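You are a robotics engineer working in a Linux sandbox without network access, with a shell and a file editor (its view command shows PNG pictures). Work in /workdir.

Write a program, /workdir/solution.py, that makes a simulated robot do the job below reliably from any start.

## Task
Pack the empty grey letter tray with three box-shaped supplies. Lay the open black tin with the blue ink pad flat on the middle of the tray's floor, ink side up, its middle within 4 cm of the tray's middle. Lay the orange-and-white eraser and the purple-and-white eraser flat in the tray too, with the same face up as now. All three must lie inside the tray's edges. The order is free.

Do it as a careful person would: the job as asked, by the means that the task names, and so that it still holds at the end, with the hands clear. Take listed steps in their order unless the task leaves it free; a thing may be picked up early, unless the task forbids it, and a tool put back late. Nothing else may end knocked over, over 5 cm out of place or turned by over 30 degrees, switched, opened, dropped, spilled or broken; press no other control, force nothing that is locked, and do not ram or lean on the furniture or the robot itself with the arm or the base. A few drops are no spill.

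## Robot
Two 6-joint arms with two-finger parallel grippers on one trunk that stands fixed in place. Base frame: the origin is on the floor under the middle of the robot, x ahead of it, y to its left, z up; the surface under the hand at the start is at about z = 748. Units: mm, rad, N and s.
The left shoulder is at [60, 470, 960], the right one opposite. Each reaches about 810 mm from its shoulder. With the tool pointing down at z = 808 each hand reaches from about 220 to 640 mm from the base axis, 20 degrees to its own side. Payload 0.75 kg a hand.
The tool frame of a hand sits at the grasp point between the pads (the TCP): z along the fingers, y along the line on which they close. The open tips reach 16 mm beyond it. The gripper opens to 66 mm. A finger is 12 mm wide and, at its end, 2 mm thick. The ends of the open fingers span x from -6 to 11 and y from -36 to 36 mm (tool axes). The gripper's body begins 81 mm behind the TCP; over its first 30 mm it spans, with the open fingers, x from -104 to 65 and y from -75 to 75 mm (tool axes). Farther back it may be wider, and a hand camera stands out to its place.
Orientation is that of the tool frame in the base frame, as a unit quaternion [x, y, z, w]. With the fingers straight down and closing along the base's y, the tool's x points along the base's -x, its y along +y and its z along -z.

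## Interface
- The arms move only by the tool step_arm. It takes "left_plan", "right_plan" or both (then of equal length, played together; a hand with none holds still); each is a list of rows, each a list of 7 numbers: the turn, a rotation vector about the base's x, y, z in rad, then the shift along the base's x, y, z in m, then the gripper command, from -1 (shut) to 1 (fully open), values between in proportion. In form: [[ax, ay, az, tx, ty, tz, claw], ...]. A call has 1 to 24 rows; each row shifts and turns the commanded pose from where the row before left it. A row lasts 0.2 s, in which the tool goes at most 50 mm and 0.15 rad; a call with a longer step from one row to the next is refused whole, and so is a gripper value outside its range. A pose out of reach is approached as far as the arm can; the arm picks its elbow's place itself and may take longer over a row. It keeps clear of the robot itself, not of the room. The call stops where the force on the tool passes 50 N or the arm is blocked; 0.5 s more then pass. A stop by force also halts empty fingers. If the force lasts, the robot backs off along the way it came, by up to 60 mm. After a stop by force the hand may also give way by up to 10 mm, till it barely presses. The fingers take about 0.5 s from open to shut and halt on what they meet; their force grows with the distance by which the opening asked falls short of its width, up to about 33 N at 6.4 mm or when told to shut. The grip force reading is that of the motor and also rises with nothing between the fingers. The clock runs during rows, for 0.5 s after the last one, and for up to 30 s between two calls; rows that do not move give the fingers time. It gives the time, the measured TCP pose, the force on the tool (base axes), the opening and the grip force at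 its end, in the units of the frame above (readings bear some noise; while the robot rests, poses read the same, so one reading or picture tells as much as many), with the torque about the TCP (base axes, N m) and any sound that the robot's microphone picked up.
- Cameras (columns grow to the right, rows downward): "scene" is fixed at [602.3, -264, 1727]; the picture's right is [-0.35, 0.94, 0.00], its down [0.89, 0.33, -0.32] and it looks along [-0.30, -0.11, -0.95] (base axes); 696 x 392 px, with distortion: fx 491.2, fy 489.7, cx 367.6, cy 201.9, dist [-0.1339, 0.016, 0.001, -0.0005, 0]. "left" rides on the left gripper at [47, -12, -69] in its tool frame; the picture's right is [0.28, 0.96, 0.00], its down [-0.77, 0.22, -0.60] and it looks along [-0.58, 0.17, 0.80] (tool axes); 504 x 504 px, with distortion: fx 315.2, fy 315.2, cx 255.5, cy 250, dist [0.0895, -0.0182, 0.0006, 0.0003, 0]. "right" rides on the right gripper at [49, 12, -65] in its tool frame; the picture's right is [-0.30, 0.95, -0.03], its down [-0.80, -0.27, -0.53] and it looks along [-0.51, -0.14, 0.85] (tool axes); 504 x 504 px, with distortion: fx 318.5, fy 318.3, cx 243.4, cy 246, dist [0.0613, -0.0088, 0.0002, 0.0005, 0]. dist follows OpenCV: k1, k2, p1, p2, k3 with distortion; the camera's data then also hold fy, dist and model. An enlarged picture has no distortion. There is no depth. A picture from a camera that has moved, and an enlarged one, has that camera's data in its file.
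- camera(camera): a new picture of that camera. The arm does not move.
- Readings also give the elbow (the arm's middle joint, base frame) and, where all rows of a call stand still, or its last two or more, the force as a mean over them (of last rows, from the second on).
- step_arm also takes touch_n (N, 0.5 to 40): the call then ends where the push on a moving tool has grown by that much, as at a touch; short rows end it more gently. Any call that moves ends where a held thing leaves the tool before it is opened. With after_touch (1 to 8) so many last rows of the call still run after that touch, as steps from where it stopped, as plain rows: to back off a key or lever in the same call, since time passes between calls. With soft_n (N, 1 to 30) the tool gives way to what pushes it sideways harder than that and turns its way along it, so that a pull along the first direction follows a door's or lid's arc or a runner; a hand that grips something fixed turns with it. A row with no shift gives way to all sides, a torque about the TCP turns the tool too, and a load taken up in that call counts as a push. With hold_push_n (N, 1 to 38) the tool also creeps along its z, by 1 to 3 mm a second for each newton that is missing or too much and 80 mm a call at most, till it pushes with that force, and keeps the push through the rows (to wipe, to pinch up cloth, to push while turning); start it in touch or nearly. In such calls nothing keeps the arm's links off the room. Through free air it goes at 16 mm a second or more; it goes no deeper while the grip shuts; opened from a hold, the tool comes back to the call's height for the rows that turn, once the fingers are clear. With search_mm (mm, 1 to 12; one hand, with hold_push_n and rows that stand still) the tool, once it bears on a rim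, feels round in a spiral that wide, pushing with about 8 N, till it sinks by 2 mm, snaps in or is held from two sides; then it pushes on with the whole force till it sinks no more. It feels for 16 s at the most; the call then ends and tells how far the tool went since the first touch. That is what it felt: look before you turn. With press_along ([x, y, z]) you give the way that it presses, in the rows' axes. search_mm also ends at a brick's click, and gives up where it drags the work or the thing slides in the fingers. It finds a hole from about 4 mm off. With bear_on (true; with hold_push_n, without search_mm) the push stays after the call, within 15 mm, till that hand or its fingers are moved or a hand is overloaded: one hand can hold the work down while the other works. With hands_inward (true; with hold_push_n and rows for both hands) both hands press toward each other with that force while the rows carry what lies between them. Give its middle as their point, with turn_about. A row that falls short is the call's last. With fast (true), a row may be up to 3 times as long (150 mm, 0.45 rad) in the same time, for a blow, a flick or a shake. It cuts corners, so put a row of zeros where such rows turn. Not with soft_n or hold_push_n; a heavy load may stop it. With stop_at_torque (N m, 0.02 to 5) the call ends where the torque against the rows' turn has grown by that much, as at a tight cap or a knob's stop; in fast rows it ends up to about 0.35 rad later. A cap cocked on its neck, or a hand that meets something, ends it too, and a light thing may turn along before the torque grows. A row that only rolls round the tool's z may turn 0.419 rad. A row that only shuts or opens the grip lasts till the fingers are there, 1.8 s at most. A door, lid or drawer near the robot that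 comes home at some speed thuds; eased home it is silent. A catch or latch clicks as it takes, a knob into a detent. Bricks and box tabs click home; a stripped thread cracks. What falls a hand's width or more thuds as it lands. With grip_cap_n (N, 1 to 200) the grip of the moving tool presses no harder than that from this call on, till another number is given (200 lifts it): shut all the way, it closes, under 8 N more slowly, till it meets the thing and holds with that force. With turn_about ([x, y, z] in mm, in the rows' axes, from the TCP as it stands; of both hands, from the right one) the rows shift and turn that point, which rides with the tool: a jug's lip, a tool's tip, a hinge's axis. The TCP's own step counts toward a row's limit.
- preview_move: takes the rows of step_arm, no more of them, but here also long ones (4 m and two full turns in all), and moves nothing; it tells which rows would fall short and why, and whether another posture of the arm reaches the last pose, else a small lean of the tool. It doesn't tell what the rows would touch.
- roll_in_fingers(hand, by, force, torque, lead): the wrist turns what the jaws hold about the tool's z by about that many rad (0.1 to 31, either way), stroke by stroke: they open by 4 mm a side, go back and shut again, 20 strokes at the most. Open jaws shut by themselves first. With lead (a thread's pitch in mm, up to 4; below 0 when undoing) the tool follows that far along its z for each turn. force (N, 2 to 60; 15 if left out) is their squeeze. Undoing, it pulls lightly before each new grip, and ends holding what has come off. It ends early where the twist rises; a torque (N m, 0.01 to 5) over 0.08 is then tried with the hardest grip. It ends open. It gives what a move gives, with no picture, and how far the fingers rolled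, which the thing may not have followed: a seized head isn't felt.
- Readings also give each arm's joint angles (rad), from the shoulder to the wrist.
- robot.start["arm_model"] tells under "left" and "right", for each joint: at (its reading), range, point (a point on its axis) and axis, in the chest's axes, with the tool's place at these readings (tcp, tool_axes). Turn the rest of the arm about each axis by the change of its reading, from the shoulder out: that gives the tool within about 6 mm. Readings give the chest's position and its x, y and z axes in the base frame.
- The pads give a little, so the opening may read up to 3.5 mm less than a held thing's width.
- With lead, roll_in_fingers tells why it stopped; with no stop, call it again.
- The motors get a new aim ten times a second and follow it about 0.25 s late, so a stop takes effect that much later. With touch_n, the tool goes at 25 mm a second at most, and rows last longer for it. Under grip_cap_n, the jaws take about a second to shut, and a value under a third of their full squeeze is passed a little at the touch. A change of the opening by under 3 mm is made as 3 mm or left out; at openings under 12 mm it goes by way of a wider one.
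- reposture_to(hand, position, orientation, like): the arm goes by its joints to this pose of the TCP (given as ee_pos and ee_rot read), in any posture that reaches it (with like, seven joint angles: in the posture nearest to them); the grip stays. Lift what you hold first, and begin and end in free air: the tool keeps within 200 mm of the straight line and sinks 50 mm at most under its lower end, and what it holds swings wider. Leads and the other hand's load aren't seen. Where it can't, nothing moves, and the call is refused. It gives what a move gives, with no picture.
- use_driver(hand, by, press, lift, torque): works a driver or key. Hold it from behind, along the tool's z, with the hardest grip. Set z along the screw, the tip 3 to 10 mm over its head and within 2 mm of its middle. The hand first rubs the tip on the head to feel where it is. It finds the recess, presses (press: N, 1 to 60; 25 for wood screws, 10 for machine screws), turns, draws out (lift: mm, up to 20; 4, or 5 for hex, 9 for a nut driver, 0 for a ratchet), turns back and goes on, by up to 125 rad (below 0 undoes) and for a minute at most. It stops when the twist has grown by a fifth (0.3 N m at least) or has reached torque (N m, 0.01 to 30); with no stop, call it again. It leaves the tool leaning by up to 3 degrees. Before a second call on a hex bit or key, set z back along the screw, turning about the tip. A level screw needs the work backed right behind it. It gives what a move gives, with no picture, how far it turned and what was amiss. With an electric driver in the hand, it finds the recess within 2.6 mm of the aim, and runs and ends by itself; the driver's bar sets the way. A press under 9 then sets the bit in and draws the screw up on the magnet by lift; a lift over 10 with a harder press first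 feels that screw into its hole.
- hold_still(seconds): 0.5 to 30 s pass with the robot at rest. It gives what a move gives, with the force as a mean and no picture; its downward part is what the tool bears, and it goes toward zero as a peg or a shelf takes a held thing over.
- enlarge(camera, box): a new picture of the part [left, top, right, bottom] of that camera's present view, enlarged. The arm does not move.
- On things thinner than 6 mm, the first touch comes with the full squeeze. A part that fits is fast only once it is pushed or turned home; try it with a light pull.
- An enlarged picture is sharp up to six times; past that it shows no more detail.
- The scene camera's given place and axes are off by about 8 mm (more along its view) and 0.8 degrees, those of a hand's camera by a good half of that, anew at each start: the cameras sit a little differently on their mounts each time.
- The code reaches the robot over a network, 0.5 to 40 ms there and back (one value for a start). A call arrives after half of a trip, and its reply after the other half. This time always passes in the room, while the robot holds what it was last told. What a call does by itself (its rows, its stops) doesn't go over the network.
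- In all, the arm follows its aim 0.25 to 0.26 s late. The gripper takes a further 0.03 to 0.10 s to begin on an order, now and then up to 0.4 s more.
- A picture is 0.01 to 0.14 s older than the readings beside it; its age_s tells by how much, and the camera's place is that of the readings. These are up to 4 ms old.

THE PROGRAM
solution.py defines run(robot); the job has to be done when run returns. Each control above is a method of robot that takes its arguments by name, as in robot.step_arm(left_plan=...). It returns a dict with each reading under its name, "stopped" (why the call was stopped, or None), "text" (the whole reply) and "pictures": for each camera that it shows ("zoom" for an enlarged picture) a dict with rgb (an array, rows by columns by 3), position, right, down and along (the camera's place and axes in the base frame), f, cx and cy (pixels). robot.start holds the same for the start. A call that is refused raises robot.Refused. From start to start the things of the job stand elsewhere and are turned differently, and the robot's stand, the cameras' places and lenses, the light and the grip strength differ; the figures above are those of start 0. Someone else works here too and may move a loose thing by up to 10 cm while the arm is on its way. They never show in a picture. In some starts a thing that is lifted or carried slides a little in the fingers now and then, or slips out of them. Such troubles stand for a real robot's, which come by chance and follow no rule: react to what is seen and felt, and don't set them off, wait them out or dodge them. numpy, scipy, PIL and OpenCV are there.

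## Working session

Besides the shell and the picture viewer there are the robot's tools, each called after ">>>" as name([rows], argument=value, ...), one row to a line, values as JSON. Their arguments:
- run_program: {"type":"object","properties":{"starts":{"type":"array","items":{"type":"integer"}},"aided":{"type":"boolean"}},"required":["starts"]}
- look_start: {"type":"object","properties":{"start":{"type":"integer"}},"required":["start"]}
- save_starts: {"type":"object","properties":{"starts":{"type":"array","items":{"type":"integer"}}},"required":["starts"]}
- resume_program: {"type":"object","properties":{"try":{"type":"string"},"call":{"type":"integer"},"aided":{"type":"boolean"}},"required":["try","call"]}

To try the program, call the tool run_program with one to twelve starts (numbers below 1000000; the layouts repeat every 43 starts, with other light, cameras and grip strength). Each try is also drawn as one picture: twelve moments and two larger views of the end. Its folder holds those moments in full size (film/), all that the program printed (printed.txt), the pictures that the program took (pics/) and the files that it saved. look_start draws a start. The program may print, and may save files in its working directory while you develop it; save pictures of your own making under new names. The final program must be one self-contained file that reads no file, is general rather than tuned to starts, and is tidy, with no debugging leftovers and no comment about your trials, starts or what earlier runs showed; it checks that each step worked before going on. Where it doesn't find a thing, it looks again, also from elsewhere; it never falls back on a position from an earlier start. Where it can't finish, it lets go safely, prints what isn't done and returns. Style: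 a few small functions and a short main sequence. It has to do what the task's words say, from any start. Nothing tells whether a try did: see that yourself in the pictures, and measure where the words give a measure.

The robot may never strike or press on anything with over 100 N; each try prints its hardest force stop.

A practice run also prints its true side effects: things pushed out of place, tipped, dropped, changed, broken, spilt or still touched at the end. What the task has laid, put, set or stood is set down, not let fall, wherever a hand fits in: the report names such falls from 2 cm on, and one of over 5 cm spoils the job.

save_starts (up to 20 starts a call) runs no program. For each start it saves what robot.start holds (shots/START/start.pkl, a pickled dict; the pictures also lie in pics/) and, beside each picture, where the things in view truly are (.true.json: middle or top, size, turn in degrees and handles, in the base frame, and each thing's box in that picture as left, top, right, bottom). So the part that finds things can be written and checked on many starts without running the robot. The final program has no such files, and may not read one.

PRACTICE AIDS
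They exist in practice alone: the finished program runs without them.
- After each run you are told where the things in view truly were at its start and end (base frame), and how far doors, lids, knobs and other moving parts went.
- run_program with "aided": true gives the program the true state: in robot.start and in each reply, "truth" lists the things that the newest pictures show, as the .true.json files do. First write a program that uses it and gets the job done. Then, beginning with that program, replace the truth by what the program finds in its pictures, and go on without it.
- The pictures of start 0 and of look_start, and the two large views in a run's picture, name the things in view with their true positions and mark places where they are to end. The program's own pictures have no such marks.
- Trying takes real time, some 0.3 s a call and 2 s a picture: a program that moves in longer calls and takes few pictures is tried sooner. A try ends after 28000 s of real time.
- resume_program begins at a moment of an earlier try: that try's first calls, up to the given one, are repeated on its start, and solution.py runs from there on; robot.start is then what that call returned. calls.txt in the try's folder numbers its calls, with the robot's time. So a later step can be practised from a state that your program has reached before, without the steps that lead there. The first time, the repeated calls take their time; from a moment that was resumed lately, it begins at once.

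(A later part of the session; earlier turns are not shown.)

```bash
cd /workdir; cat parts/b_arm.py parts/c_plan.py
```

```text
# ---------------------------------------------------------------- the arms

UPPER_ARM, FOREARM, HAND_LENGTH = 306.0, 300.0, 216.0
TIP = np.array([4.0, 0, 16])        # the point between the fingertips, in the tool frame
FULLY_OPEN = 66.0
STAND = (np.zeros(4), np.array([178.0, 660.0]), 835.0)      # place, half sizes and top of the robot's own plate


class Retry(Exception):
    """A step did not work; look again and start afresh."""


class Bumped(Retry):
    """A move was stopped by something in its way."""


def tool_turn(pose):
    return Rotation.from_euler("ZXY", np.stack([pose[..., 3], pose[..., 5], np.pi - pose[..., 4]], -1))


def tool_axis(pose):
    return tool_turn(pose).apply([0, 0, 1])


def finger_points(opening, side, backs):
    """Points on a tapered finger's edges, in tool axes from between the fingertips."""
    return np.array([[x * min(5 + 0.39 * back, 31), side * (opening / 2 + y * min(3 + 0.38 * back, 28)), -back]
                     for back in backs for x in (-1, 1) for y in (0, 1)])


def hand_points(poses, opening):
    """Points on the hand's outside, for each pose: fingers, then rail and cameras."""
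    fingers = [finger_points(opening, side, (0, 16, 32, 48, 62, 76))[1::2] for side in (-1, 1)]
    body = [[x, side * y, -back] for side in (-1, 1)
            for x, y, back in ((35, 77, 97), (-35, 77, 97), (62, 24, 76), (-104, 28, 97), (-125, 28, 135))]
    local = np.vstack(fingers + [body])
    return poses[:, None, :3] + local @ tool_turn(poses).as_matrix().transpose(0, 2, 1)


def mount_error(pic, opening):
    """How far a hand's camera sits from its given place, by where it shows the dark fingertips,
    and their contrast. All in tool axes."""
    edges, outwards = [], []
    for side in (-1, 1):
        tip = np.array([[x * wide, side * (opening / 2 + y * thick), -back]
                        for back, wide, thick in ((0, 4.7, 1.4), (18, 8.3, 9.7)) for x in (-1, 1) for y in (0, 1)])
        hull = tip[cv2.convexHull(project(pic, tip).astype(np.float32), returnPoints=False)[:, 0]]
        for a, b in zip(hull, np.roll(hull, -1, 0)):
            if max(a[2], b[2]) == 0:
                normal = np.cross(b - a, a - pic["position"])
                edges += [*np.linspace(a, b, int(np.linalg.norm(b - a) / 2) + 1)]
                outwards += [normal / np.linalg.norm(normal)] * (len(edges) - len(outwards))
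    image, error = log_image(pic), np.zeros(3)
    for step in (1.2, 0.3):
        errors = error + step * np.array(list(product(range(-10, 11), repeat=3)))
        inner, outer = (sample(image, pic, edges + way * (step + 0.2) * np.array(outwards) - errors[:, None])
                        for way in (-1, 1))
        contrast = np.clip(np.nan_to_num(outer - inner).mean(-1), -0.1, 0.4).mean(1)
        error = errors[contrast.argmax()]
    return error, contrast.max()


class Arm:
    def __init__(self, robot, side):
        self.robot, self.side, self.reply = robot, side, robot.start
        self.shoulder = np.add(robot.start["arm_model"][side]["point"][1], robot.start["chest position"])
        self.opening = FULLY_OPEN
        self.aim = self.pose()
        self.mount = (np.zeros(3), 0.22)    # the best mount_error so far

    def reading(self, name):
        return np.array(self.reply[f"{self.side}_{name}"], float)

    def bearing(self, points):
        return np.arctan2(points[..., 1] - self.shoulder[1], points[..., 0] - self.shoulder[0])

    def unwound(self, poses):
        """The same poses, with the yaw counted the way that the wrist can turn."""
        bearing = self.to_polar(poses)[..., 0]
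        yaw = bearing + wrapped(poses[..., 3] - bearing)
        return np.concatenate([poses[..., :3], yaw[..., None], poses[..., 4:]], -1)

    def pose(self):
        turn = Rotation.from_quat(self.reading("ee_rot"))
        yaw, roll, flip = turn.as_euler("ZXY")
        return self.unwound(np.r_[self.reading("ee_pos") + turn.apply(TIP), yaw, wrapped(np.pi - flip), roll])

    def to_polar(self, poses):
        """Poses with the wrist's bearing and distance from the shoulder in place of x and y."""
        wrist = poses[..., :3] - HAND_LENGTH * tool_axis(poses)
        return np.concatenate([np.stack([self.bearing(wrist), apart(wrist, self.shoulder)], -1), poses[..., 2:]], -1)

    def from_polar(self, polar):
        wrist = self.shoulder[:2] + turned([1, 0], polar[..., 0]) * polar[..., 1:2]
        return np.concatenate([wrist + HAND_LENGTH * tool_axis(polar)[..., :2], polar[..., 2:]], -1)

    def strain(self, poses):
        """How awkward each pose is for the joints; infinite where it can't be held safely."""
        wrist = poses[:, :3] - HAND_LENGTH * tool_axis(poses) - self.shoulder
        radius, reach = np.hypot(wrist[:, 0], wrist[:, 1]), np.linalg.norm(wrist, axis=1)
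        dip = np.arccos(np.clip((reach ** 2 + FOREARM ** 2 - UPPER_ARM ** 2) / (2 * reach * FOREARM), -1, 1))
        heading, rise = np.arctan2(wrist[:, 1], wrist[:, 0]), np.arctan2(wrist[:, 2], radius)
        forearm = Rotation.from_euler("ZY", np.c_[heading, dip - rise])
        m = (forearm.inv() * tool_turn(poses)).as_matrix()
        twist, spin = np.arctan2(m[:, 1, 2], -m[:, 2, 2]), np.arctan2(m[:, 0, 1], -m[:, 0, 0])
        bend = np.arccos(np.clip(m[:, 0, 2], -1, 1))
        safe = (reach < 586) & (radius > 165) & (bend > 0.28) & (bend < 2.0) & (abs(twist) < 1.2) & (abs(spin) < 2.75)
        cost = excess(reach, 545, 20) + excess(0.55, bend, 0.2) + 0.5 * twist ** 2 + 0.03 * spin ** 4
        return np.where(safe, cost, np.inf)

    def send(self, rows, **options):
        grip = 2 * self.opening / FULLY_OPEN - 1
        for first in range(0, len(rows), 24):
            plan = [[*map(float, row), float(grip)] for row in rows[first:first + 24]]
            self.reply = self.robot.step_arm(**{f"{self.side}_plan": plan}, **options)
            if self.reply["stopped"] or "out of reach" in self.reply["text"]:
                self.aim = self.pose()
                reason = self.reply["stopped"] or "a pose was out of reach"
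                raise Bumped(reason) if "force" in reason or "blocked" in reason else Retry(reason)

    def move(self, goal, pace=1.0):
        """Go to a pose, easing in and out; the wrist swings round the shoulder."""
        ends = self.to_polar(np.array([self.aim, goal]))
        for count in range(1, 200):
            share = np.linspace(0, 1, count + 1)[:, None]
            path = self.from_polar(ends[0] + share * share * (3 - 2 * share) * (ends[1] - ends[0]))
            turns = (tool_turn(path[1:]) * tool_turn(path[:-1]).inv()).as_rotvec()
            shifts = np.diff(path[:, :3] - tool_turn(path).apply(TIP), axis=0)
            if max(np.linalg.norm(shifts, axis=1).max() / 46, np.linalg.norm(turns, axis=1).max() / 0.145) <= pace:
                break
        self.send(np.c_[turns, shifts / 1000])
        self.aim = np.array(goal, float)

    def grip(self, opening, force=200):
        self.opening = opening
        self.send(np.zeros((1, 6)), grip_cap_n=force)

    def rise_to(self, z, pace=0.6):
        """Rise till the readings show that height: going up, the joints trail far behind."""
        for _ in range(3):
            short = z - self.pose()[2]
            if short < 5:
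                break
            self.move(self.aim + UP * short, pace)

    def line_up(self, goal):
        """Make up for what the readings show the hand to lie beside the goal, sinking a little."""
        self.move(np.r_[self.aim[:2] + goal[:2] - self.pose()[:2], self.aim[2] - 3, goal[3:]], 0.4)

    def touch_down(self, goal, slack):
        """Lower over the goal till the hand bears lightly on something, within slack of its height."""
        self.move(self.aim + UP * min(goal[2] + slack - self.aim[2], 0), 0.4)
        lags, pushes = [], []
        while self.pose()[2] > goal[2] - slack - 8:
            lags.append(self.pose()[2] - self.aim[2])
            pushes.append(self.reading("ft_force")[2])
            stall, push = lags[-1] - min(lags[-4:]), pushes[-1] - min(pushes[-4:])
            if stall > 4 or (stall > 1.5 and push > 9) or pushes[-1] > 28:
                return self.pose()[2] - goal[2]
            drift = np.clip(0.4 * (goal[:2] - self.pose()[:2]), -1.5, 1.5) * (stall < 1.5)
            self.move(self.aim + np.r_[drift, -2.5, 0, 0, 0])
        raise Retry("nothing was felt under the hand")

    def ease_off(self, till=lambda: False):
        """Take the pressure off what the hand bears on, a little at a time."""
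        resting = self.pose()[2]
        for _ in range(10):
            if till() or self.pose()[2] > resting + 1.2:
                break
            self.move(self.aim + UP * 3)

    def swing(self, goal):
        """With the hand high and the arm drawn in, turn to a bearing and attitude (a polar pose)."""
        for polar in (self.to_polar(self.aim), goal):
            tucked = self.from_polar(np.r_[polar[0], 270, DESK_GUESS + 210, polar[3], 0, 0])
            if not np.allclose(tucked, self.aim, atol=0.02):
                self.move(tucked)

    def park(self):
        aside = 0.6 * np.sign(self.shoulder[1])
        self.swing(np.array([aside, 0, 0, aside, 0, 0]))
        if np.linalg.norm((self.pose() - self.aim)[:3]) > 9:      # a stopped move leaves the aim uncertain
            self.aim = self.pose()

    def look(self):
        """A picture from the hand's camera, with its place corrected and the fingers marked as hiding it."""
        pic = self.robot.camera(camera=self.side)["pictures"][self.side]
        pose, opening = self.pose(), self.reading("gripper_width")
        in_tool = unturned(pic, tool_turn(pose), pose[:3])
        self.mount = max(self.mount, mount_error(in_tool, opening), key=lambda mount: mount[1])
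        mask = np.zeros(pic["rgb"].shape[:2], np.uint8)
        for side in (-1, 1):
            pixels = project(in_tool, finger_points(opening, side, (0, 30, 60)) - self.mount[0])
            foot = [[pixels[-2:, 0].mean(), len(mask)], [(1 + side) * pic["cx"], len(mask)]]
            cv2.fillConvexPoly(mask, cv2.convexHull(np.vstack([pixels, foot]).astype(np.int32)), 1)
        return {**pic, "position": pic["position"] + tool_turn(pose).apply(self.mount[0]),
                "hidden": cv2.dilate(mask, np.ones((13, 13))) > 0}


# ---------------------------------------------------------------- what is known of the desk

HOVER = 108.0       # fingertip height over the desk at which a held thing clears the tray's rim
RELEASE = 38.0      # opening at which a thing is let go
TOO_COSTLY = 90.0   # a plan of this cost leaves too little room


class World:
    def __init__(self, robot):
        self.robot = robot
        self.arms = [Arm(robot, "left"), Arm(robot, "right")]
        self.desk, self.desk_felt = DESK_GUESS, False
        self.offset = np.zeros(2)           # what the scene camera's positions are off by
        self.overview = self.tray = None
        self.places = dict.fromkeys(THINGS)
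        self.shapes = {}                    # each thing as it looks now: itself, or on its side
        self.sighting = None                # thing, its place by the scene camera, its place by a hand's
        self.first_places = {}              # where the things lay first: there the desk is known to be free
        self.mishap = False                 # whether anything has escaped from the fingers
        self.lettered = {}                  # whether each eraser showed its printed face before that
        self.set_down = set()               # things that a hand has laid where they are
        self.unsettled = set()              # things whose last move went wrong
        self.upside_down = set()
        self.failed = []                    # grasp poses that did not work
        self.leeway = 75.0                  # how far a hand may freely reach out beyond the things

    def scene(self, around=None, radius=130):
        """A scene picture, or an enlarged one round a place."""
        if around is None:
            pic = self.overview = self.robot.camera(camera="scene")["pictures"]["scene"]
        else:
            pic = self.overview
            point, size = around[:3] - [*self.offset, 0], np.array(pic["rgb"].shape[1::-1])
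            half = size * min(pic["f"] * radius / ((point - pic["position"]) @ pic["along"]) / size[1], 0.5)
            middle = np.clip(project(pic, point), half, size - half)
            box = [int(v) for v in (*(middle - half), *(middle + half))]
            pic = self.robot.enlarge(camera="scene", box=box)["pictures"]["zoom"]
        return {**pic, "position": pic["position"] + [*self.offset, 0]}

    def shift(self, by):
        self.offset += by
        for place in (self.tray, *self.places.values(), *self.first_places.values()):
            if place is not None:
                place[:2] += by

    def level(self, desk):
        """The first thing that is taken from the desk tells its height."""
        if not self.desk_felt:
            self.desk, self.desk_felt, self.tray[2] = desk, True, desk

    def in_view(self, places):
        half = np.array(self.overview["rgb"].shape[1::-1]) / 2
        return (abs(project(self.overview, places[:, :3]) - half) < half - 30).all(1)

    def locate_tray(self):
        """The tray's place and how well it fits. A new place has to fit clearly better than the old one."""
        rough, _ = find_tray(self.scene(), self.desk)
        found = refine_tray(self.scene(rough, 250), rough)
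        if self.tray is None or apart(found[0], self.tray) < 15:
            return found
        stayed = refine_tray(self.scene(self.tray, 250), self.tray)
        return found if found[1] > stayed[1] + 0.05 else stayed

    def hand_views(self):
        """Pictures of the desk by the hands' cameras, from one side after another."""
        for (bearing, radius), arm in product(((0.95, 300), (0.5, 270), (0.0, 270), (0.9, 480)), self.arms):
            inward = -bearing * np.sign(arm.shoulder[1])
            view = np.array([inward, radius, DESK_GUESS + 210, inward, 0, 0])
            arm.swing(view)
            arm.move(arm.from_polar(view), 0.7)
            pic = arm.look()
            arm.park()
            yield pic

    def survey(self):
        """Move the arms aside and find the tray and the things; the hands look for what the scene camera misses."""
        for arm in self.arms:
            arm.park()
        tray, fit = self.locate_tray()
        if fit < 0.45:
            sightings = (refine_tray(pic, find_tray(pic, self.desk)[0]) for pic in self.hand_views())
            tray = next((place for place, fit in sightings if fit > 0.6), None)
        if tray is None:
            raise Retry("the tray was not found")
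        self.tray = tray
        for thing in THINGS:
            self.places[thing], (rough, _) = None, find_thing(self.overview, thing, self.desk)
            if rough is not None:
                self.note(self.scene(rough), thing, self.floor(rough))
        self.reconcile()
        views = self.hand_views()
        while (unseen := [thing for thing in THINGS if self.places[thing] is None]) and (pic := next(views, None)):
            for thing in unseen:
                self.note(pic, thing, self.desk)

    def note(self, pic, thing, z):
        """Take from a close picture where a thing lies and which face is up."""
        surely_flat = thing is TIN or (thing in self.set_down and not self.mishap)
        found = [(*find_thing(pic, shape, z), shape) for shape in ([thing] if surely_flat else [thing, on_side(thing)])]
        place, fit, shape = max(found, key=lambda entry: entry[1] + 0.1 * (entry[2] is thing))
        if fit < 0.35:
            return
        self.places[thing], self.shapes[thing] = place, shape
        self.first_places.setdefault(thing, place.copy())
        self.upside_down.discard(thing)
        if shape is not thing:
            self.set_down.discard(thing)
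        elif thing is not TIN:
            lettered = lettering(pic, thing, place) > 0.06
            if thing not in self.lettered or (lettered and not self.mishap):
                self.lettered[thing] = lettered
            if self.mishap and lettered != self.lettered[thing]:
                self.upside_down.add(thing)
                self.set_down.discard(thing)

    def reconcile(self):
        """A thing that a hand saw elsewhere, though it has not moved, shows the scene camera's error."""
        if self.sighting:
            thing, by_scene, by_hand = self.sighting
            now, self.sighting = self.places[thing], None
            if now is not None and apart(now, by_scene) < 8:
                self.shift(to_base(by_hand, thing.patch[:2]) - to_base(now, thing.patch[:2]))

    def in_tray(self, place):
        return outside(self.tray, TRAY_HALF, place) < 0

    def floor(self, place):
        return self.desk + FLOOR_HEIGHT * self.in_tray(place)

    def wall_gap(self, thing):
        place = self.places[thing]
        beyond = outside(self.tray, FLOOR_HALF, to_base(place, spread(thing.half)))
        return -beyond.max() if self.in_tray(place) else beyond.min()

    def is_packed(self, thing):
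        place = self.places[thing]
        if place is None or thing not in self.set_down or not self.in_tray(place) or self.wall_gap(thing) < 0:
            return False
        points = to_base(place, spread(thing.half))
        return apart(place, self.tray) < 27 if thing is TIN else all(
            outside(there, other.half, points).min() > -3 for other, there in self.others(thing))

    def others(self, thing):
        return [(other, place) for other, place in self.places.items() if other is not thing and place is not None]

    def crowding(self, points, thing, in_tray):
        """Cost of each set of points for coming near the tray's walls, the stand or another thing."""
        rim = self.desk + TRAY_HEIGHT
        blocks = [(*STAND, 1), (self.tray, FLOOR_HALF, rim, -1) if in_tray else (self.tray, TRAY_HALF, rim, 1)]
        blocks += [(place, other.half, place[2] + other.height, 1) for other, place in self.others(thing)]
        cost = 0
        for place, half, top, sign in blocks:
            beside, above = sign * outside(place, half, points), points[..., 2] - top
            gap = np.hypot(np.maximum(beside, 0), np.maximum(above, 0)) + np.minimum(np.maximum(beside, above), 0)
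            cost = cost + excess(-gap.min(1), -24, 7) + excess(-gap.min(1), 3, 2)
        return cost

    def exposure(self, points):
        """Cost of each set of points for reaching out beyond the things, where furniture may stand."""
        known = [*to_base(self.tray, corners(TRAY_HALF - 45)), *(arm.shoulder[:2] for arm in self.arms),
                 *(place[:2] for _, place in [*self.others(None), *self.first_places.items()])]
        ways = turned([1, 0], np.radians(np.arange(-75, 76, 15))).T
        beyond = ((points[..., :2] @ ways).max(1) - (known @ ways).max(0)).max(1)
        return excess(beyond, self.leeway, 20)


# ---------------------------------------------------------------- planning

@dataclass
class Plan:
    arm: Arm
    grasp: np.ndarray       # the fingertips' pose in the thing's own frame
    opening: float
    manner: object          # as_it_lay, rolled_over or end_over_end: the poses, in the target's frame, that lay it


def as_it_lay(grasp):
    """A lifted thing squares up with the pads, so that the grasp's skew and roll are gone."""
    yaw = np.pi / 2 * np.rint(grasp[3] / (np.pi / 2))
    return np.array([[*grasp[:2], grasp[2] - 12 * abs(np.sin(grasp[5])), yaw, grasp[4], 0]])


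def rolled_over(grasp):
    """An eraser that has fallen on its side is set down leaning past its balance."""
    return as_it_lay(grasp) + [0, 0, 6, 0, 0, 0.72]


def end_over_end(grasp):
    """An eraser that has fallen on its face is stood on its free end and leaned over, turning in the fingers."""
    ahead = -np.sign(grasp[0] * np.cos(grasp[3]))
    length, upright = 31 + abs(grasp[0]), grasp[4] - ahead * np.pi / 2
    return np.array([[31 - length * np.cos(slope), 0, length * np.sin(slope), np.pi * (ahead > 0), share * upright, 0]
                     for slope, share in ((1.57, 1), (0.9, 0.85), (0.5, 0.6), (0.03, 0.3))])


def grasp_choices(thing, manner):
    """Rows of a grasp (a pose in the thing's frame), the fingers' opening and a cost."""
    pitches = np.radians([-30, -24, -16, -8, 0, 8, 16, 22, 28, 34, 40])
    rows = []
    if thing is TIN:        # wider than the gripper opens: pinch the rim of its lid, best near the hinge
        rims = [(x, y, np.pi / 2, (y - 28) / 8) for x in (-54, 54) for y in (28, 40, 52)] + [(0, 71, 0, 25)]
        for (x, y, yaw, cost), flip, pitch in product(rims, (0, np.pi), pitches):
            rows.append([x, y, 3, yaw + flip, pitch, 0, 40, cost + (pitch / 0.3) ** 2])
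    elif manner is end_over_end:
        for along, flip, pitch in product((-20, 20), (0, np.pi), pitches):
            lean = -pitch * np.sign(along * np.cos(flip))
            rows.append([along, 0, 0, flip, pitch, 0, 44, ((lean - 0.52) / 0.15) ** 4])
    else:
        for along, flip, skew, pitch, roll, opening in product(
                (-16, -4, 16), (0, np.pi), np.arange(-2, 3) * 0.22, pitches, np.arange(-3, 4) * 0.11, (38, 52)):
            cost = (along / 14) ** 2 + (skew / 0.15) ** 2 + (pitch / 0.3) ** 2 + (roll / 0.1) ** 2 + (52 - opening) / 8
            rows.append([along, 0, opening / 2 * abs(np.sin(roll)), flip + skew, pitch, roll, opening, cost])
    rows = np.array(rows)
    rows[:, 2] += 5 * abs(np.sin(rows[:, 4]))
    return rows


def placed(place, local):
    """Poses or places given in the frame of a place, in the base frame."""
    xy = to_base(place, local[..., :2])
    rest = np.broadcast_to(local[..., 4:], xy.shape[:-1] + local[..., 4:].shape[-1:])
    return np.concatenate([xy, place[..., 2:4] + local[..., 2:4], rest], -1)


def pose_cost(world, arm, thing, poses, opening, in_tray):
    cost = np.maximum(arm.strain(poses), arm.strain(poses + UP * (HOVER + 15)))
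    able = np.isfinite(cost)
    if able.any():
        points = hand_points(poses[able], opening)
        too_low = excess(world.desk + 30, points[:, -10:, 2].min(1), 5)
        cost[able] += world.crowding(points, thing, in_tray) + world.exposure(points) + too_low
    return cost


def tray_targets(world, thing):
    """Places for a thing in the tray, and their costs."""
    xs, ys = (range(-60, 61, 10), range(-100, 101, 10)) if thing is TIN else (range(-90, 91, 15), range(-135, 136, 15))
    targets = placed(world.tray, np.array(list(product(xs, ys, [FLOOR_HEIGHT], np.radians(range(0, 360, 15))))))
    off_middle = apart(targets, world.tray)
    if thing is TIN:
        cost = np.minimum((off_middle / 8) ** 2, 20 + off_middle / 10)
    else:
        cost = excess(130, off_middle, 15) * (not world.is_packed(TIN)) + 8 * ~world.in_view(targets)
    spots = to_base(world.tray, corners(FLOOR_HALF - 58))
    for other, place in world.others(thing):        # leave each waiting eraser the corner nearest to its arm
        if other is not TIN and not world.is_packed(other):
            shoulder = min((arm.shoulder for arm in world.arms), key=lambda point: apart(point, place))
            cost += np.minimum(excess(55, outside(targets, thing.half, spots[apart(spots, shoulder).argmin()]), 14), 8)
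    return targets, cost


def desk_targets(world):
    """Places on the desk, where there is room to turn an eraser over, and their costs."""
    yaws = np.radians(range(0, 360, 20))
    targets = np.array(list(product(range(370, 620, 40), range(-600, 450, 40), [world.desk], yaws)))
    return targets, world.exposure(to_base(targets[:, None], corners((90, 90))))


def target_choices(world, thing, manner):
    """The free places for a thing, and their costs."""
    in_tray = manner is as_it_lay and thing not in world.upside_down
    targets, cost = tray_targets(world, thing) if in_tray else desk_targets(world)
    outline = to_base(targets[:, None], spread(np.add(thing.half, 8 if in_tray else 25)))
    cost += world.crowding(at_height(outline, world.desk - 100), thing, in_tray)
    keep = cost < cost.min() + (40 if thing is TIN else 10)
    return targets[keep], cost[keep]


def best_target(world, thing, arm, laying, start, targets, costs):
    """The cost of the best target for a thing that is laid by these poses, and the same poses at that target."""
    steps = np.array([arm.unwound(placed(targets, pose)) for pose in laying])
    in_tray = world.in_tray(targets[0])
    costs = costs + np.max([pose_cost(world, arm, thing, poses, RELEASE, in_tray) for poses in steps], 0)
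    costs += 0.4 * abs(steps[0, :, 3] - start[3]) + apart(steps[0], start) / 150
    return costs.min(), steps[:, costs.argmin()]


def make_plan(world, thing, manner):
    """The arm and grasp that leave the most room to spare, in taking a thing and in laying it, or None."""
    place, choices = world.places[thing], grasp_choices(thing, manner)
    picks = []
    for arm, opening in product(world.arms, np.unique(choices[:, 6])):
        rows = choices[choices[:, 6] == opening]
        poses = arm.unwound(placed(place, rows[:, :6]))
        costs = rows[:, 7] + pose_cost(world, arm, thing, poses, opening, world.in_tray(place))
        for bad in world.failed:
            costs += 3 * np.exp(-(apart(poses, bad) / 25) ** 2 - (wrapped(poses[:, 3:] - bad[3:]) ** 2).sum(1) / 0.05)
        picks += [(cost, arm, row, pose) for cost, row, pose in zip(costs, rows, poses)]
    targets, costs = target_choices(world, thing, manner)
    best, least = None, TOO_COSTLY if manner is as_it_lay else 10 if world.in_tray(place) else 25
    for cost, arm, row, pose in sorted(picks, key=lambda pick: pick[0])[:100]:
        hopeful = cost + costs < least
        if not hopeful.any():
            break
        total, _ = best_target(world, thing, arm, manner(row[:6]), pose, targets[hopeful], cost + costs[hopeful])
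        if total < least:
            best, least = Plan(arm, row[:6], row[6], manner), total
    return best


def plan_drag(world, thing):
    """The arm, and its poses at the start and end of a stroke that draws a thing away from the tray's wall."""
    place, tray = world.places[thing], world.tray
    core = to_base(tray, np.clip(turned(place[:2] - tray[:2], -tray[3]), 90 - TRAY_HALF, TRAY_HALF - 90))
    away = (tray[:2] - place[:2]) if world.in_tray(place) else (place[:2] - core)
    marks = place[:2] + np.outer((25, 95) if thing is TIN else (0, 35), away / np.linalg.norm(away))
    turns = np.radians(list(product(range(0, 360, 20), range(-16, 33, 8), [0])))
    strokes = []
    for arm in world.arms:
        start, end = (arm.unwound(np.c_[[[*mark, world.floor(place) + 10]] * len(turns), turns]) for mark in marks)
        costs = sum(pose_cost(world, arm, thing, poses, 0, world.in_tray(place)) for poses in (start, end))
        strokes += zip(costs + (turns[:, 1] / 0.3) ** 2, [arm] * len(turns), start, end)
    cost, *stroke = min(strokes, key=lambda entry: entry[0])
    if cost > TOO_COSTLY:
        raise Retry("it can't be drawn away from the wall")
    return stroke
```

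```bash
cd /workdir; cat parts/a_vision.py; cat parts/z_dev.py; ls runs | tail -5; ls runs/026* | head -30
```

```text
"""Pack the letter tray: the ink-pad tin on its middle, the two erasers beside it.

Lengths are in mm and angles in rad, in the base frame. A "place" is (x, y, z, yaw) of the middle
of a thing's underside; a "pose" is (x, y, z, yaw, pitch, roll) of the point between the fingertips.
"""
from dataclasses import dataclass, replace
from itertools import product

import cv2
import numpy as np
from scipy.spatial.transform import Rotation

DESK_GUESS = 749.0
WORK_AREA = np.array([[130, -850], [860, 560]])
TRAY_HALF, FLOOR_HALF = np.array([127.5, 172.5]), np.array([120.0, 165.0])
TRAY_HEIGHT, FLOOR_HEIGHT = 65.0, 4.0
UNSEEN = 0.4        # the contrast that an edge is credited with where a picture can't show it
UP = np.array([0, 0, 1.0, 0, 0, 0])


@dataclass(frozen=True)
class Thing:
    name: str
    half: tuple         # half sizes along its own x and y
    height: float
    colour: tuple       # lowest hue, highest hue and least saturation of its coloured patch
    patch: tuple        # middle (x, y) and area of that patch
    edges: tuple        # each an anticlockwise path, its foot and top, and the tint that lies inside it


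def eraser(name, colour, tint):
    return Thing(name, (31, 11), 12, colour, (-10, 0, 880), (
        (((10, 11), (-30, 11)), 0, 12, tint), (((-30, 11), (-30, -11)), 12, 12, tint),
        (((-30, -11), (10, -11)), 0, 12, tint), (((10, -11), (10, 11)), 12, 12, tint),
        (((10, -11), (31, -11), (31, 11), (10, 11)), 12, 12, LIGHT)))


LIGHT, DARK, BLUE = (1.5, 1.5, 1.5), (-1.2, -1.2, -1.2), (-2.5, 0, 2.5)     # weights of log red, green and blue
TIN = Thing("ink pad", (55, 72), 16.5, (205, 238, 0.42), (0, -37, 6100), (
    (((50, -6.5), (-50, -6.5), (-50, -67.5), (50, -67.5), (50, -6.5)), 13.5, 13.5, BLUE),
    (((55, 4), (55, 72), (-55, 72), (-55, 4)), 0, 8.5, DARK),
    (((-55, -2), (-55, -72), (55, -72), (55, -2)), 0, 16, DARK)))
THINGS = (TIN, eraser("orange eraser", (6, 38, 0.40), (3, -0.5, -2.5)),
          eraser("purple eraser", (243, 295, 0.22), (1, -4.5, 3.5)))


def on_side(thing):
    """An eraser as it looks when it has fallen on a narrow side."""
    ratio = thing.height / (2 * thing.half[1])
    return replace(thing, edges=[(np.multiply(path, (1, ratio)), foot / ratio, top / ratio, tint)
                                 for path, foot, top, tint in thing.edges])


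# ---------------------------------------------------------------- plane geometry

def turned(xy, angle):
    xy = np.asarray(xy, float)
    c, s = np.cos(angle), np.sin(angle)
    return np.stack([c * xy[..., 0] - s * xy[..., 1], s * xy[..., 0] + c * xy[..., 1]], -1)


def to_base(place, xy):
    return place[..., :2] + turned(xy, place[..., 3])


def corners(half):
    return np.array([[1, 1], [-1, 1], [-1, -1], [1, -1]]) * half


def spread(half):
    """Points all over a rectangle."""
    return np.array(list(product((-1, 0, 1), repeat=2))) * half


def outside(place, half, points):
    """Signed distance of points from a rectangle: negative inside."""
    over = np.abs(turned(points[..., :2] - place[..., :2], -place[..., 3])) - half
    return np.linalg.norm(np.maximum(over, 0), axis=-1) + np.minimum(over.max(-1), 0)


def apart(a, b):
    return np.linalg.norm(a[..., :2] - b[..., :2], axis=-1)


def wrapped(angle):
    return (angle + np.pi) % (2 * np.pi) - np.pi


def excess(value, limit, scale):
    """A cost that grows as a value passes its limit."""
    return (np.maximum(value - limit, 0) / scale) ** 2


def at_height(xy, z):
    return np.concatenate([xy, np.broadcast_to(z, xy.shape[:-1])[..., None]], -1)


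# ---------------------------------------------------------------- vision

def project(pic, points):
    offset = points - pic["position"]
    depth = np.maximum(offset @ pic["along"], 1.0)
    x, y = offset @ pic["right"] / depth, offset @ pic["down"] / depth
    k1, k2 = pic.get("dist", (0, 0))[:2]
    r2 = np.minimum(x * x + y * y, 1.5)
    gain = 1 + k1 * r2 + k2 * r2 * r2
    return np.stack([pic["cx"] + pic["f"] * x * gain, pic["cy"] + pic.get("fy", pic["f"]) * y * gain], -1)


def onto_plane(pic, pixels, z):
    matrix = np.array([[pic["f"], 0, pic["cx"]], [0, pic.get("fy", pic["f"]), pic["cy"]], [0, 0, 1]])
    flat = cv2.undistortPoints(pixels[:, None].astype(float), matrix, np.array(pic.get("dist", np.zeros(5))))
    rays = flat[:, 0] @ np.array([pic["right"], pic["down"]]) + pic["along"]
    lengths = (z - pic["position"][2]) / np.minimum(rays[:, 2:], -0.05)
    return pic["position"][:2] + rays[:, :2] * lengths


def unturned(pic, turn, origin):
    """The same picture, with the camera's data given in a turned frame with that origin."""
    axes = {name: turn.apply(pic[name], inverse=True) for name in ("right", "down", "along")}
    return {**pic, **axes, "position": turn.apply(pic["position"] - origin, inverse=True)}


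def log_image(pic):
    """The logarithm of the colours, whose differences don't depend on the light."""
    return cv2.GaussianBlur(np.log(pic["rgb"].astype(np.float32) + 20), (0, 0), 0.8)


def sample(image, pic, points):
    """An image's values at a grid of points; not a number where they are out of the picture."""
    parts = np.array_split(project(pic, points).astype(np.float32), len(points) // 30000 + 1)
    return np.concatenate([cv2.remap(image, part, None, cv2.INTER_LINEAR, borderValue=(np.nan,) * 4) for part in parts])


def colour_blobs(pic, thing):
    smooth = cv2.GaussianBlur(pic["rgb"].astype(np.float32) / 255, (0, 0), 1.0)
    light = smooth.min(-1)
    cast = np.median(smooth[light >= np.percentile(light, 75)], axis=0) / [1, 0.99, 0.96]
    balanced = (smooth * cast.mean() / cast).astype(np.float32)
    hue, saturation, value = cv2.split(cv2.cvtColor(balanced, cv2.COLOR_RGB2HSV))
    low, high, least = thing.colour
    mask = (hue > low) & (hue < high) & (saturation > least) & (saturation * value > 0.035)
    mask = cv2.morphologyEx(mask.astype(np.uint8), cv2.MORPH_CLOSE, np.ones((5, 5)))
    mask = cv2.morphologyEx(mask, cv2.MORPH_OPEN, np.ones((3, 3)))
    return [c[:, 0] for c in cv2.findContours(mask, cv2.RETR_EXTERNAL, cv2.CHAIN_APPROX_NONE)[0] if len(c) > 14]


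def edge_points(edges, spacing):
    """Rows of a point on the edges (x, y), the way outward (x, y), the foot, the top and the tint."""
    rows = []
    for path, foot, top, tint in edges:
        for a, b in zip(np.array(path), np.array(path[1:])):
            length = np.linalg.norm(b - a)
            for point in np.linspace(a, b, int(length / spacing) + 2)[1:-1]:
                rows.append([*point, *turned((b - a) / length, -np.pi / 2), foot, top, *tint])
    return np.array(rows)


def edge_contrast(image, pic, rows, places, width):
    """For each place and edge point, how well (up to 1) the tint differs across the edge."""
    places = places[:, None]
    xy, outward = to_base(places, rows[:, :2]), turned(rows[:, 2:4], places[..., 3])
    aside = ((pic["position"][:2] - xy) * outward).sum(-1)
    z = places[..., 2] + np.where(aside > 0, rows[:, 4], rows[:, 5])
    across = at_height(outward * (pic["position"][2] - z)[..., None], -aside)
    across *= width / np.linalg.norm(across, axis=-1, keepdims=True)
    inner, outer = (sample(image, pic, at_height(xy, z) + way * across) for way in (-1, 1))
    return np.tanh(((inner - outer) * rows[:, 6:]).sum(-1))


def match(pic, thing, guesses, doubt):
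    """The place within doubt (x, y, z, yaw) of a guess where the thing's edges fit best, and how well (up to 1)."""
    image, rows = log_image(pic), edge_points(thing.edges, max(thing.half) / 7)
    image[pic.get("hidden", False)] = np.nan
    ranges = np.linalg.norm(at_height(to_base(guesses[0], rows[:, :2]), guesses[0][2]) - pic["position"], axis=1)
    weights = ranges ** -2 / (ranges ** -2).sum()
    unit = np.array([1, 1, 1.5, 1 / max(thing.half)]) * (np.array(doubt) > 0)
    places, counts = np.array(guesses), np.rint(doubt / np.maximum(6 * unit, 1e-9))
    for step in (6, 3, 3, 1.5, 1.5, 0.7):
        moves = np.array(list(product(*(np.arange(-count, count + 1) for count in counts)))) * unit * step
        places = np.unique((places[:, None] + moves).reshape(-1, 4).round(3), axis=0)
        contrast = edge_contrast(image, pic, rows, places, max(0.8 * step, 2.0, 2.5 * ranges.mean() / pic["f"]))
        order = np.argsort(((places[:, 2] - guesses[0][2]) / 60) ** 2 - np.nan_to_num(contrast, nan=UNSEEN) @ weights)
        places, counts = places[order[:20]], np.sign(unit)
    best = contrast[order[0]]
    return places[0], np.nan_to_num(best) @ weights / max(np.isfinite(best) @ weights, 0.15)


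def match_tilted(pic, thing, guess, doubt):
    """Like match, but also for a thing that lies askew on another. Its place is then that of a level
    thing at the same middle."""
    found = [match(pic, thing, [guess], doubt)]
    if found[0][1] < 0.7:
        for axis in turned([0.13, 0], np.radians(range(0, 360, 60))):
            turn, origin = Rotation.from_rotvec([*axis, 0]), guess[:3] + [0, 0, 7]
            place, fit = match(unturned(pic, turn, origin), thing, [guess * [0, 0, 0, 1]], doubt)
            found.append((np.r_[origin + turn.apply(place[:3]), place[3]], fit - 0.15))
    return max(found, key=lambda entry: entry[1])


def find_thing(pic, thing, z):
    """The place of a thing that lies at height z, or None, and how well it fits."""
    found = [(None, 0.0)]
    for blob in sorted(colour_blobs(pic, thing), key=len)[::-1]:
        outline = cv2.convexHull(onto_plane(pic, blob, z + thing.height).astype(np.float32))
        middle = np.array(cv2.minAreaRect(outline)[0])
        on_desk = np.all((WORK_AREA[0] < middle) & (middle < WORK_AREA[1]))
        if on_desk and 0.25 < cv2.contourArea(outline) / thing.patch[2] < 2.8:
            guesses = [np.r_[middle - turned(thing.patch[:2], yaw), z, yaw] for yaw in np.radians(range(-180, 180, 10))]
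            found.append(match(pic, thing, guesses, (12, 12, 0, 0.01)))
    return max(found, key=lambda entry: entry[1])


def lettering(pic, thing, place):
    """How much the strip along the middle of an eraser's sleeve, where its name is printed, stands out."""
    grid = np.stack(np.meshgrid(np.arange(-22, 2, 0.5), [-5.5, -1, 0, 1, 5.5]), -1)
    strips = sample(log_image(pic), pic, at_height(to_base(place, grid), place[2] + thing.height)).mean(1)
    return np.linalg.norm(np.nan_to_num(strips[1:4].mean(0) - strips[::4].mean(0)))


def find_tray(pic, desk):
    """The tray's place and how well it fits (0 to 1), from the straight edges of its rim and foot."""
    cell, margin = 2.5, 88
    grid = np.stack(np.mgrid[-20:940:cell, -760:620:cell], -1)
    rows, columns = np.array(grid.shape[:2]) - 2 * margin
    planes = [sample(log_image(pic), pic, at_height(grid, desk + height)) for height in (TRAY_HEIGHT, FLOOR_HEIGHT)]
    slopes = [np.stack(np.gradient(cv2.GaussianBlur(plane, (0, 0), 0.8), axis=(0, 1)), -1) for plane in planes]
    tensors = [np.einsum("rcki,rckj->rcij", s, s).reshape(*grid.shape[:2], 4) for s in slopes]
    tensors = [t / (t[..., :1] + t[..., 3:] + 0.03 ** 2) for t in tensors]

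    def sides(tensor, half, yaw):
        normal = turned([0, 1], yaw)
        across = tensor @ (2 * np.outer(normal, normal) - np.eye(2)).ravel().astype(np.float32)
        edges = np.nan_to_num(np.maximum([across, -across], 0), nan=UNSEEN)
        ends = turned(corners(half), yaw) / cell + margin
        return [sum(edges[k % 2][r:r + rows, c:c + columns]
                    for r, c in np.rint(np.linspace(ends[k], ends[(k + 1) % 4], 18)[1:-1]).astype(int)) / 16
                for k in range(4)]

    best = (None, 0.0)
    for yaw in np.radians(np.arange(0, 180, 1.5)):
        rim, foot = sides(tensors[0], TRAY_HALF - 1, yaw), sides(tensors[1], FLOOR_HALF + 3, yaw)
        for front in (0, 2):
            each = [foot[k] if k == front else 0.6 * np.maximum(rim[k], foot[k]) + 0.2 * (rim[k] + foot[k])
                    for k in range(4)]
            score = (sum(each) + np.minimum.reduce(each)) / 5
            r, c = np.unravel_index(score.argmax(), score.shape)
            if score[r, c] > best[1]:
                best = (np.array([*grid[r + margin, c + margin], desk, yaw]), score[r, c])
    return best


def refine_tray(pic, tray):
    """The tray's exact place and how well it fits (up to 1), from the fine lines of an enlarged picture."""
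    shifts, turns = np.arange(-39, 40, 1.5), np.radians(np.r_[-2:2.1:0.5, 178:182.1:0.5])
    image, places = log_image(pic), tray + np.array(list(product(shifts, shifts, [0], turns)))

    def contrast(paths, foot, top, either_way=True):
        line = edge_points([(path, foot, top, (-5, -5, -5)) for path in paths], 20)
        values = edge_contrast(image, pic, line, places, 1.2)
        seen = np.nan_to_num(values).mean(1)
        return (abs(seen) if either_way else seen) + UNSEEN * np.isnan(values).mean(1)

    lip, posts = [((-100, -167), (100, -167))], [((x, -172.5), (x + 25, -172.5)) for x in (-127, 102)]
    score = contrast(lip, 0, 18) + contrast(posts, TRAY_HEIGHT, TRAY_HEIGHT) / 2
    for wall in range(3):
        inner, outer, foot = ([corners(half)[[wall - 1, wall]]] for half in (TRAY_HALF - 2, TRAY_HALF, FLOOR_HALF + 1))
        score += contrast(inner, TRAY_HEIGHT, TRAY_HEIGHT, either_way=False)
        score += contrast(outer, TRAY_HEIGHT, TRAY_HEIGHT) / 2 + contrast(foot, 2, 2) / 2
    return places[score.argmax()], score.max() / 7.5


# ================= development logging
import pickle, time, builtins
np.set_printoptions(suppress=True, precision=1, linewidth=200)
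SABOTAGE = False
DROPPED = 'iop'
_truth = {}
_W = {}
def _log(*a): builtins.print(f"[{_W['r'].n}]", *a, file=open('log.txt', 'a'))
def print(*a):
    _log(*a)
    if not a[0].startswith('packing'): builtins.print(f"[{_W['r'].n}]", a[0].replace('; the commanded pose is now the measured one', '').replace('looking again: ', ''))
def _note(r):
    T = [t for t in (r.get('truth') or []) if 'centre' in t]
    er = [t for t in T if t['name'] == 'eraser']
    for t in T:
        if t['name'] in ('ink pad', 'out tray'): _truth[t['name']] = t
    if len(er) == 2: _truth['orange eraser'], _truth['purple eraser'] = er
    elif er and 'orange eraser' in _truth:
        _truth[min(('orange eraser', 'purple eraser'), key=lambda n: np.linalg.norm(np.subtract(_truth[n]['centre'], er[0]['centre'])) * (0.01 if n == _W.get('name') else 1))] = er[0]
def _t(name):
    t = _truth.get(name)
    return f"{t['centre']} y{t['yaw']} t{t['tilt']}" if t else ''
def _err(p, name):
    t = _truth.get(name)
    return '' if p is None or not t else f"err {p[:2]-t['centre'][:2]} {np.degrees(wrapped(p[3]-np.radians(t['yaw']))):.0f}deg dz {p[2]-t['foot_top_z'][0]:.0f} tilt {t['tilt']}"
class _Robot:
    def __init__(s, r): s.r = r; s.start = r.start; s.Refused = r.Refused; s.n = 0; _note(r.start)
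    def __getattr__(s, k):
        def f(**a):
            r = getattr(s.r, k)(**a); s.n += 1
            if k in ('camera', 'enlarge'): _note(r)
            return r
        return f
_match = match_tilted
def match_tilted(pic, thing, guess, doubt):
    p, fit = _match(pic, thing, guess, doubt)
    _log(f"hand {thing.name} {p} fit {fit:.2f} {_err(p, thing.name)}")
    pickle.dump(dict(pic=pic, name=thing.name, guess=guess, doubt=doubt, truth=_truth.get(thing.name)), open(f"look_{_W['r'].n:03d}.pkl", 'wb'))
    return p, fit
_drag = drag
def drag(world, thing):
    print(f'DRAG {thing.name} gap {world.wall_gap(thing):.0f}'); _W['name'] = _W['report'] = thing.name; _drag(world, thing)
_carry = carry
def carry(world, thing, plan):
    if plan.manner is not as_it_lay: print(plan.manner.__name__); _W['report'] = thing.name
    poses = _carry(world, thing, plan); _log('TARGET', poses[0, :3], np.degrees(poses[0, 3:])); return poses
_find = find_thing
def find_thing(pic, thing, z):
    p, fit = _find(pic, thing, z)
    if 'dist' not in pic: pickle.dump(dict(pic=pic, name=thing.name, z=z, p=p, tray=_W['w'].tray, truth=dict(_truth)), open(f"zoom_{_W['r'].n:03d}.pkl", 'wb'))
    if 'dist' not in pic or p is None: _log(f"scene {thing.name} {p} fit {fit:.2f} {_err(p, thing.name)}")
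    return p, fit
_rt = refine_tray
def refine_tray(pic, rough):
    p, sc = _rt(pic, rough)
    _log(f"tray {p} {sc:.2f} moved {apart(p, rough):.0f} {_err(p, 'out tray')}")
    if 'tz' not in _W:
        _W['tz'] = 1
        pickle.dump(dict(pic=_W['w'].overview, zoom=pic, truth=dict(_truth)), open('tray.pkl', 'wb'))
    return p, sc
_wi = World.__init__
def _wi2(w, r):
    resumed = r.start['clock'] > 0
    r.start.setdefault('arm_model', {s: dict(point=[0, [60, y, 0]]) for s, y in (('left', 470), ('right', -470))})
    _wi(w, r); _W['w'] = w
    if DROPPED == 'flip': w.lettered = dict.fromkeys(THINGS[1:], False); w.mishap = True
    if resumed:
        w.mishap = True; w.lettered = dict.fromkeys(THINGS, True); w.set_down = {t for t in THINGS if t.name[0] not in DROPPED}; w.unsettled = set(THINGS) - w.set_down
        r.camera(camera='scene'); w.desk, w.desk_felt = (_truth['out tray']['foot_top_z'][0] + 1 if 'out tray' in _truth else _truth['ink pad']['foot_top_z'][0] - 3), True; _truth.setdefault('out tray', dict(centre=[0,0,0], yaw=0, tilt=0, foot_top_z=[w.desk, 0]))
World.__init__ = _wi2
_plan = make_plan
def make_plan(world, thing, manner):
    t0 = time.time(); _W['name'] = thing.name; p = _plan(world, thing, manner)
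    _log('NO PLAN' if p is None else f"PLAN {thing.name} {manner.__name__} {p.arm.side} at {p.grasp[:3]} ypr {np.degrees(p.grasp[3:])} open {p.opening} ({time.time()-t0:.1f}s)")
    return p
_send = Arm.send
def _s(a, rows, **o):
    try:
        shift = np.sum(rows, 0)[3:] * 1000
        if SABOTAGE and a.opening == 0 and np.hypot(*shift[:2]) > 60 and _W['name'] not in _W.setdefault('dropped', set()):
            _W['dropped'].add(_W['name'])
            rng = np.random.default_rng(int(abs(shift[0]) * 1000))
            k = min(23, max(1, int(round(len(rows) * (rng.uniform(.3, .7) if _W['name'] == 'ink pad' else rng.uniform(.45, 1))))))
            plan = [[*map(float, r), -1.0] for r in rows[:k]] + [[*map(float, r), -.5 if _W['name'] == 'ink pad' else 0.] for r in np.vstack([rows[k:], np.zeros((1, 6))])[:1]]
            a.reply = a.robot.step_arm(**{f"{a.side}_plan": plan})
            _send(a, np.zeros((1, 6))); a.aim = a.pose(); _W['report'] = _W['name']
            raise Retry('fake drop')
        _send(a, rows, **o)
    finally:
        p = a.pose()
        open('moves.txt', 'a').write(f"[{_W['r'].n}] t{a.reply['clock']} {a.side[0]} n{len(rows)} d{np.sum(rows,0)[3:]*1000} -> {p[:3]} {np.degrees(p[3:])} F{a.reading('ft_force')} w{a.reading('gripper_width')}/{a.opening} g{a.reading('grip_force')} {[l for l in a.reply['text'].splitlines() if not l.startswith(('left_','right_','chest','clock','stops so')) and 'joints allow' not in l] or ''}\n")
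Arm.send = _s
_td = Arm.touch_down
def _t2(a, goal, *s):
    h = _td(a, goal, *s); _log(f"touch {h:.1f} at {a.pose()[:3]} off {(a.pose()-goal)[:2]} lag {a.pose()[2]-a.aim[2]:.1f} F {a.reading('ft_force')}"); return h
Arm.touch_down = _t2
_ch = check_held
def check_held(arm, thing):
    _log(f"held? w {arm.reading('gripper_width')} g {arm.reading('grip_force')} tip {arm.pose()[:3]}"); _ch(arm, thing)
_sv = World.survey
def _sv2(w):
    _sv(w); name = _W.pop('report', None)
    if name in _truth:
        t = _truth[name]; th = [x for x in THINGS if x.name == name][0]; tray = _pl(_truth['out tray'])
        builtins.print('  ->', name[:6], 'tilt', t['tilt'], 'gap', round(-outside(tray, FLOOR_HALF, to_base(_pl(t), corners(th.half))).max()), 'h', round(t['foot_top_z'][0] - tray[2]))
World.survey = _sv2
_pl = lambda t: np.array([*t['centre'][:2], t['foot_top_z'][0], np.radians(t['yaw'])])
_run = run
def run(robot):
    _W['r'] = _Robot(robot); _run(_W['r'])
    if _truth:
        _W['r'].camera(camera='scene')
        pl = lambda t: np.array([*t['centre'][:2], t['foot_top_z'][0], np.radians(t['yaw'])])
        tray = pl(_truth['out tray'])
        builtins.print('END off', round(apart(pl(_truth['ink pad']), tray)), [(round(-outside(tray, FLOOR_HALF, to_base(pl(t), corners(th.half))).max()), t['tilt'], round(t['foot_top_z'][0] - tray[2])) for th in THINGS for t in [_truth[th.name]]], '(wall gap, tilt, height)')
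026_start27
026_start28
026_start29
027_start22
027_start24
runs/026_start20:
calls.txt
film
film.png
pics
printed.txt
solution.py

runs/026_start21:
calls.txt
film
film.png
pics
printed.txt
solution.py

runs/026_start22:
calls.txt
film
film.png
pics
printed.txt
solution.py

runs/026_start23:
calls.txt
film
film.png
pics
printed.txt
```

```bash
cd /workdir; ls shots | tr '\n' ' '; cat mont.py; cat t8.py; ls shots/0 shots/0/pics; cat shots/0/pics/*scene.true.json | head -c 1500; echo; cat runs/026_start25/printed.txt; cat runs/026_start22/printed.txt
```

```text
0 1 10 11 12 13 14 15 16 17 18 19 2 3 4 5 6 7 8 9 import sys
from PIL import Image,ImageDraw
out=sys.argv[1]; n=int(sys.argv[2]); fs=sys.argv[3:]
ims=[Image.open(f).convert('RGB') for f in fs]
w=max(i.width for i in ims);h=max(i.height for i in ims)
M=Image.new('RGB',(w*n,h*((len(ims)+n-1)//n)))
for k,(i,f) in enumerate(zip(ims,fs)):
    ImageDraw.Draw(i).text((3,3),f[-40:],fill=(255,255,0))
    M.paste(i,(w*(k%n),h*(k//n)))
M.save(out)
import glob,re,sys,collections,numpy as np
rows=[]
for f in sorted(glob.glob('runs/*/log.txt')):
    if f[5:8]<sys.argv[1]: continue
    cur=None
    for l in open(f):
        m=re.search(r'PLAN (ink pad|\w+ eraser) (?:\w+ )?(left|right) at \[(.*?)\] ypr \[(.*?)\]',l)
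        if m: cur=dict(run=f[5:-8].replace('_start','/'),n=l.split()[0],name=m[1],g=np.array(m[3].split(),float),a=np.array(m[4].split(),float),held=0,out='ok',w=0);rows.append(cur)
        elif cur and 'held?' in l:
            cur['held']+=1
        elif cur and 'looking again' in l:
            cur['out']='drop' if 'left the tool' in l or 'not in the fingers' in l and cur['held']>1 else 'miss' if 'not in the fingers' in l else 'fake' if 'fake' in l else 'other';cur['at']=l.split()[0];cur=None
        elif 'packing' in l: cur=None
C=collections.defaultdict(collections.Counter)
for r in rows:
    if r['out'] in('other','fake'): continue
    k=('tin',int(abs(r['a'][1])//12*12),int(r['g'][1])) if r['name']=='ink pad' else ('er',int(abs(r['a'][2])),int(abs(r['a'][1])>20))
    C[k][r['out']]+=1
for k in sorted(C): print(k,dict(C[k]))
print([(r['run'],r['at'],r['name'][0],int(r['a'][1]),r['held']) for r in rows if r['out']=='drop'])
shots/0:
pics
start.pkl

shots/0/pics:
000_left.json
000_left.png
000_left.true.json
000_right.json
000_right.png
000_right.true.json
000_scene.json
000_scene.png
000_scene.true.json
{"time_s": 0.0, "things": [{"name": "ink pad", "centre": [248.0, -527.0, 756.0], "size": [110.0, 144.0, 16.0], "yaw": 44.0, "tilt": 0, "foot_top_z": [748.0, 765.0], "box": [269, 120, 350, 185]}, {"name": "out tray", "top": [438.0, -322.0, 752.0], "size": [240.0, 330.0], "yaw": -149.0}, {"name": "eraser", "centre": [421.0, -577.0, 754.0], "size": [62.0, 22.0, 12.0], "yaw": -4.0, "tilt": 0, "foot_top_z": [748.0, 760.0], "box": [243, 199, 267, 230]}, {"name": "eraser", "centre": [513.0, -81.0, 754.0], "size": [62.0, 22.0, 12.0], "yaw": -28.0, "tilt": 0, "foot_top_z": [748.0, 760.0], "box": [456, 329, 488, 360]}, {"name": "out tray", "centre": [438.0, -322.0, 781.0], "size":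 [255.0, 345.0, 65.0], "yaw": -149.0, "tilt": 0, "foot_top_z": [748.0, 813.0], "box": [269, 182, 472, 344]}]}
packing the ink pad
looking again: it is not where it was expected
packing the ink pad
looking again: it is not in the fingers
packing the ink pad
looking again: it was not found
packing the ink pad
looking again: it was not found
packing the ink pad
looking again: it was not found
packing the ink pad
looking again: it was not found
packing the ink pad
looking again: it was not found
packing the ink pad
looking again: it was not found
packing the ink pad
looking again: it was not found
packing the ink pad
looking again: it was not found
packing the orange eraser
looking again: stopped in row 6 (right hand): the held thing left the tool; the commanded pose is now the measured one
packing the orange eraser
packing the purple eraser
not done: ink pad
packing the ink pad
looking again: stopped in row 5 (right hand): the held thing left the tool; the commanded pose is now the measured one
packing the ink pad
looking again: stopped in row 6 (right hand): the held thing left the tool; the commanded pose is now the measured one
packing the ink pad
looking again: stopped in row 5 (right hand): the held thing left the tool; the commanded pose is now the measured one
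packing the ink pad
packing the orange eraser
packing the purple eraser
all three lie in the tray
```

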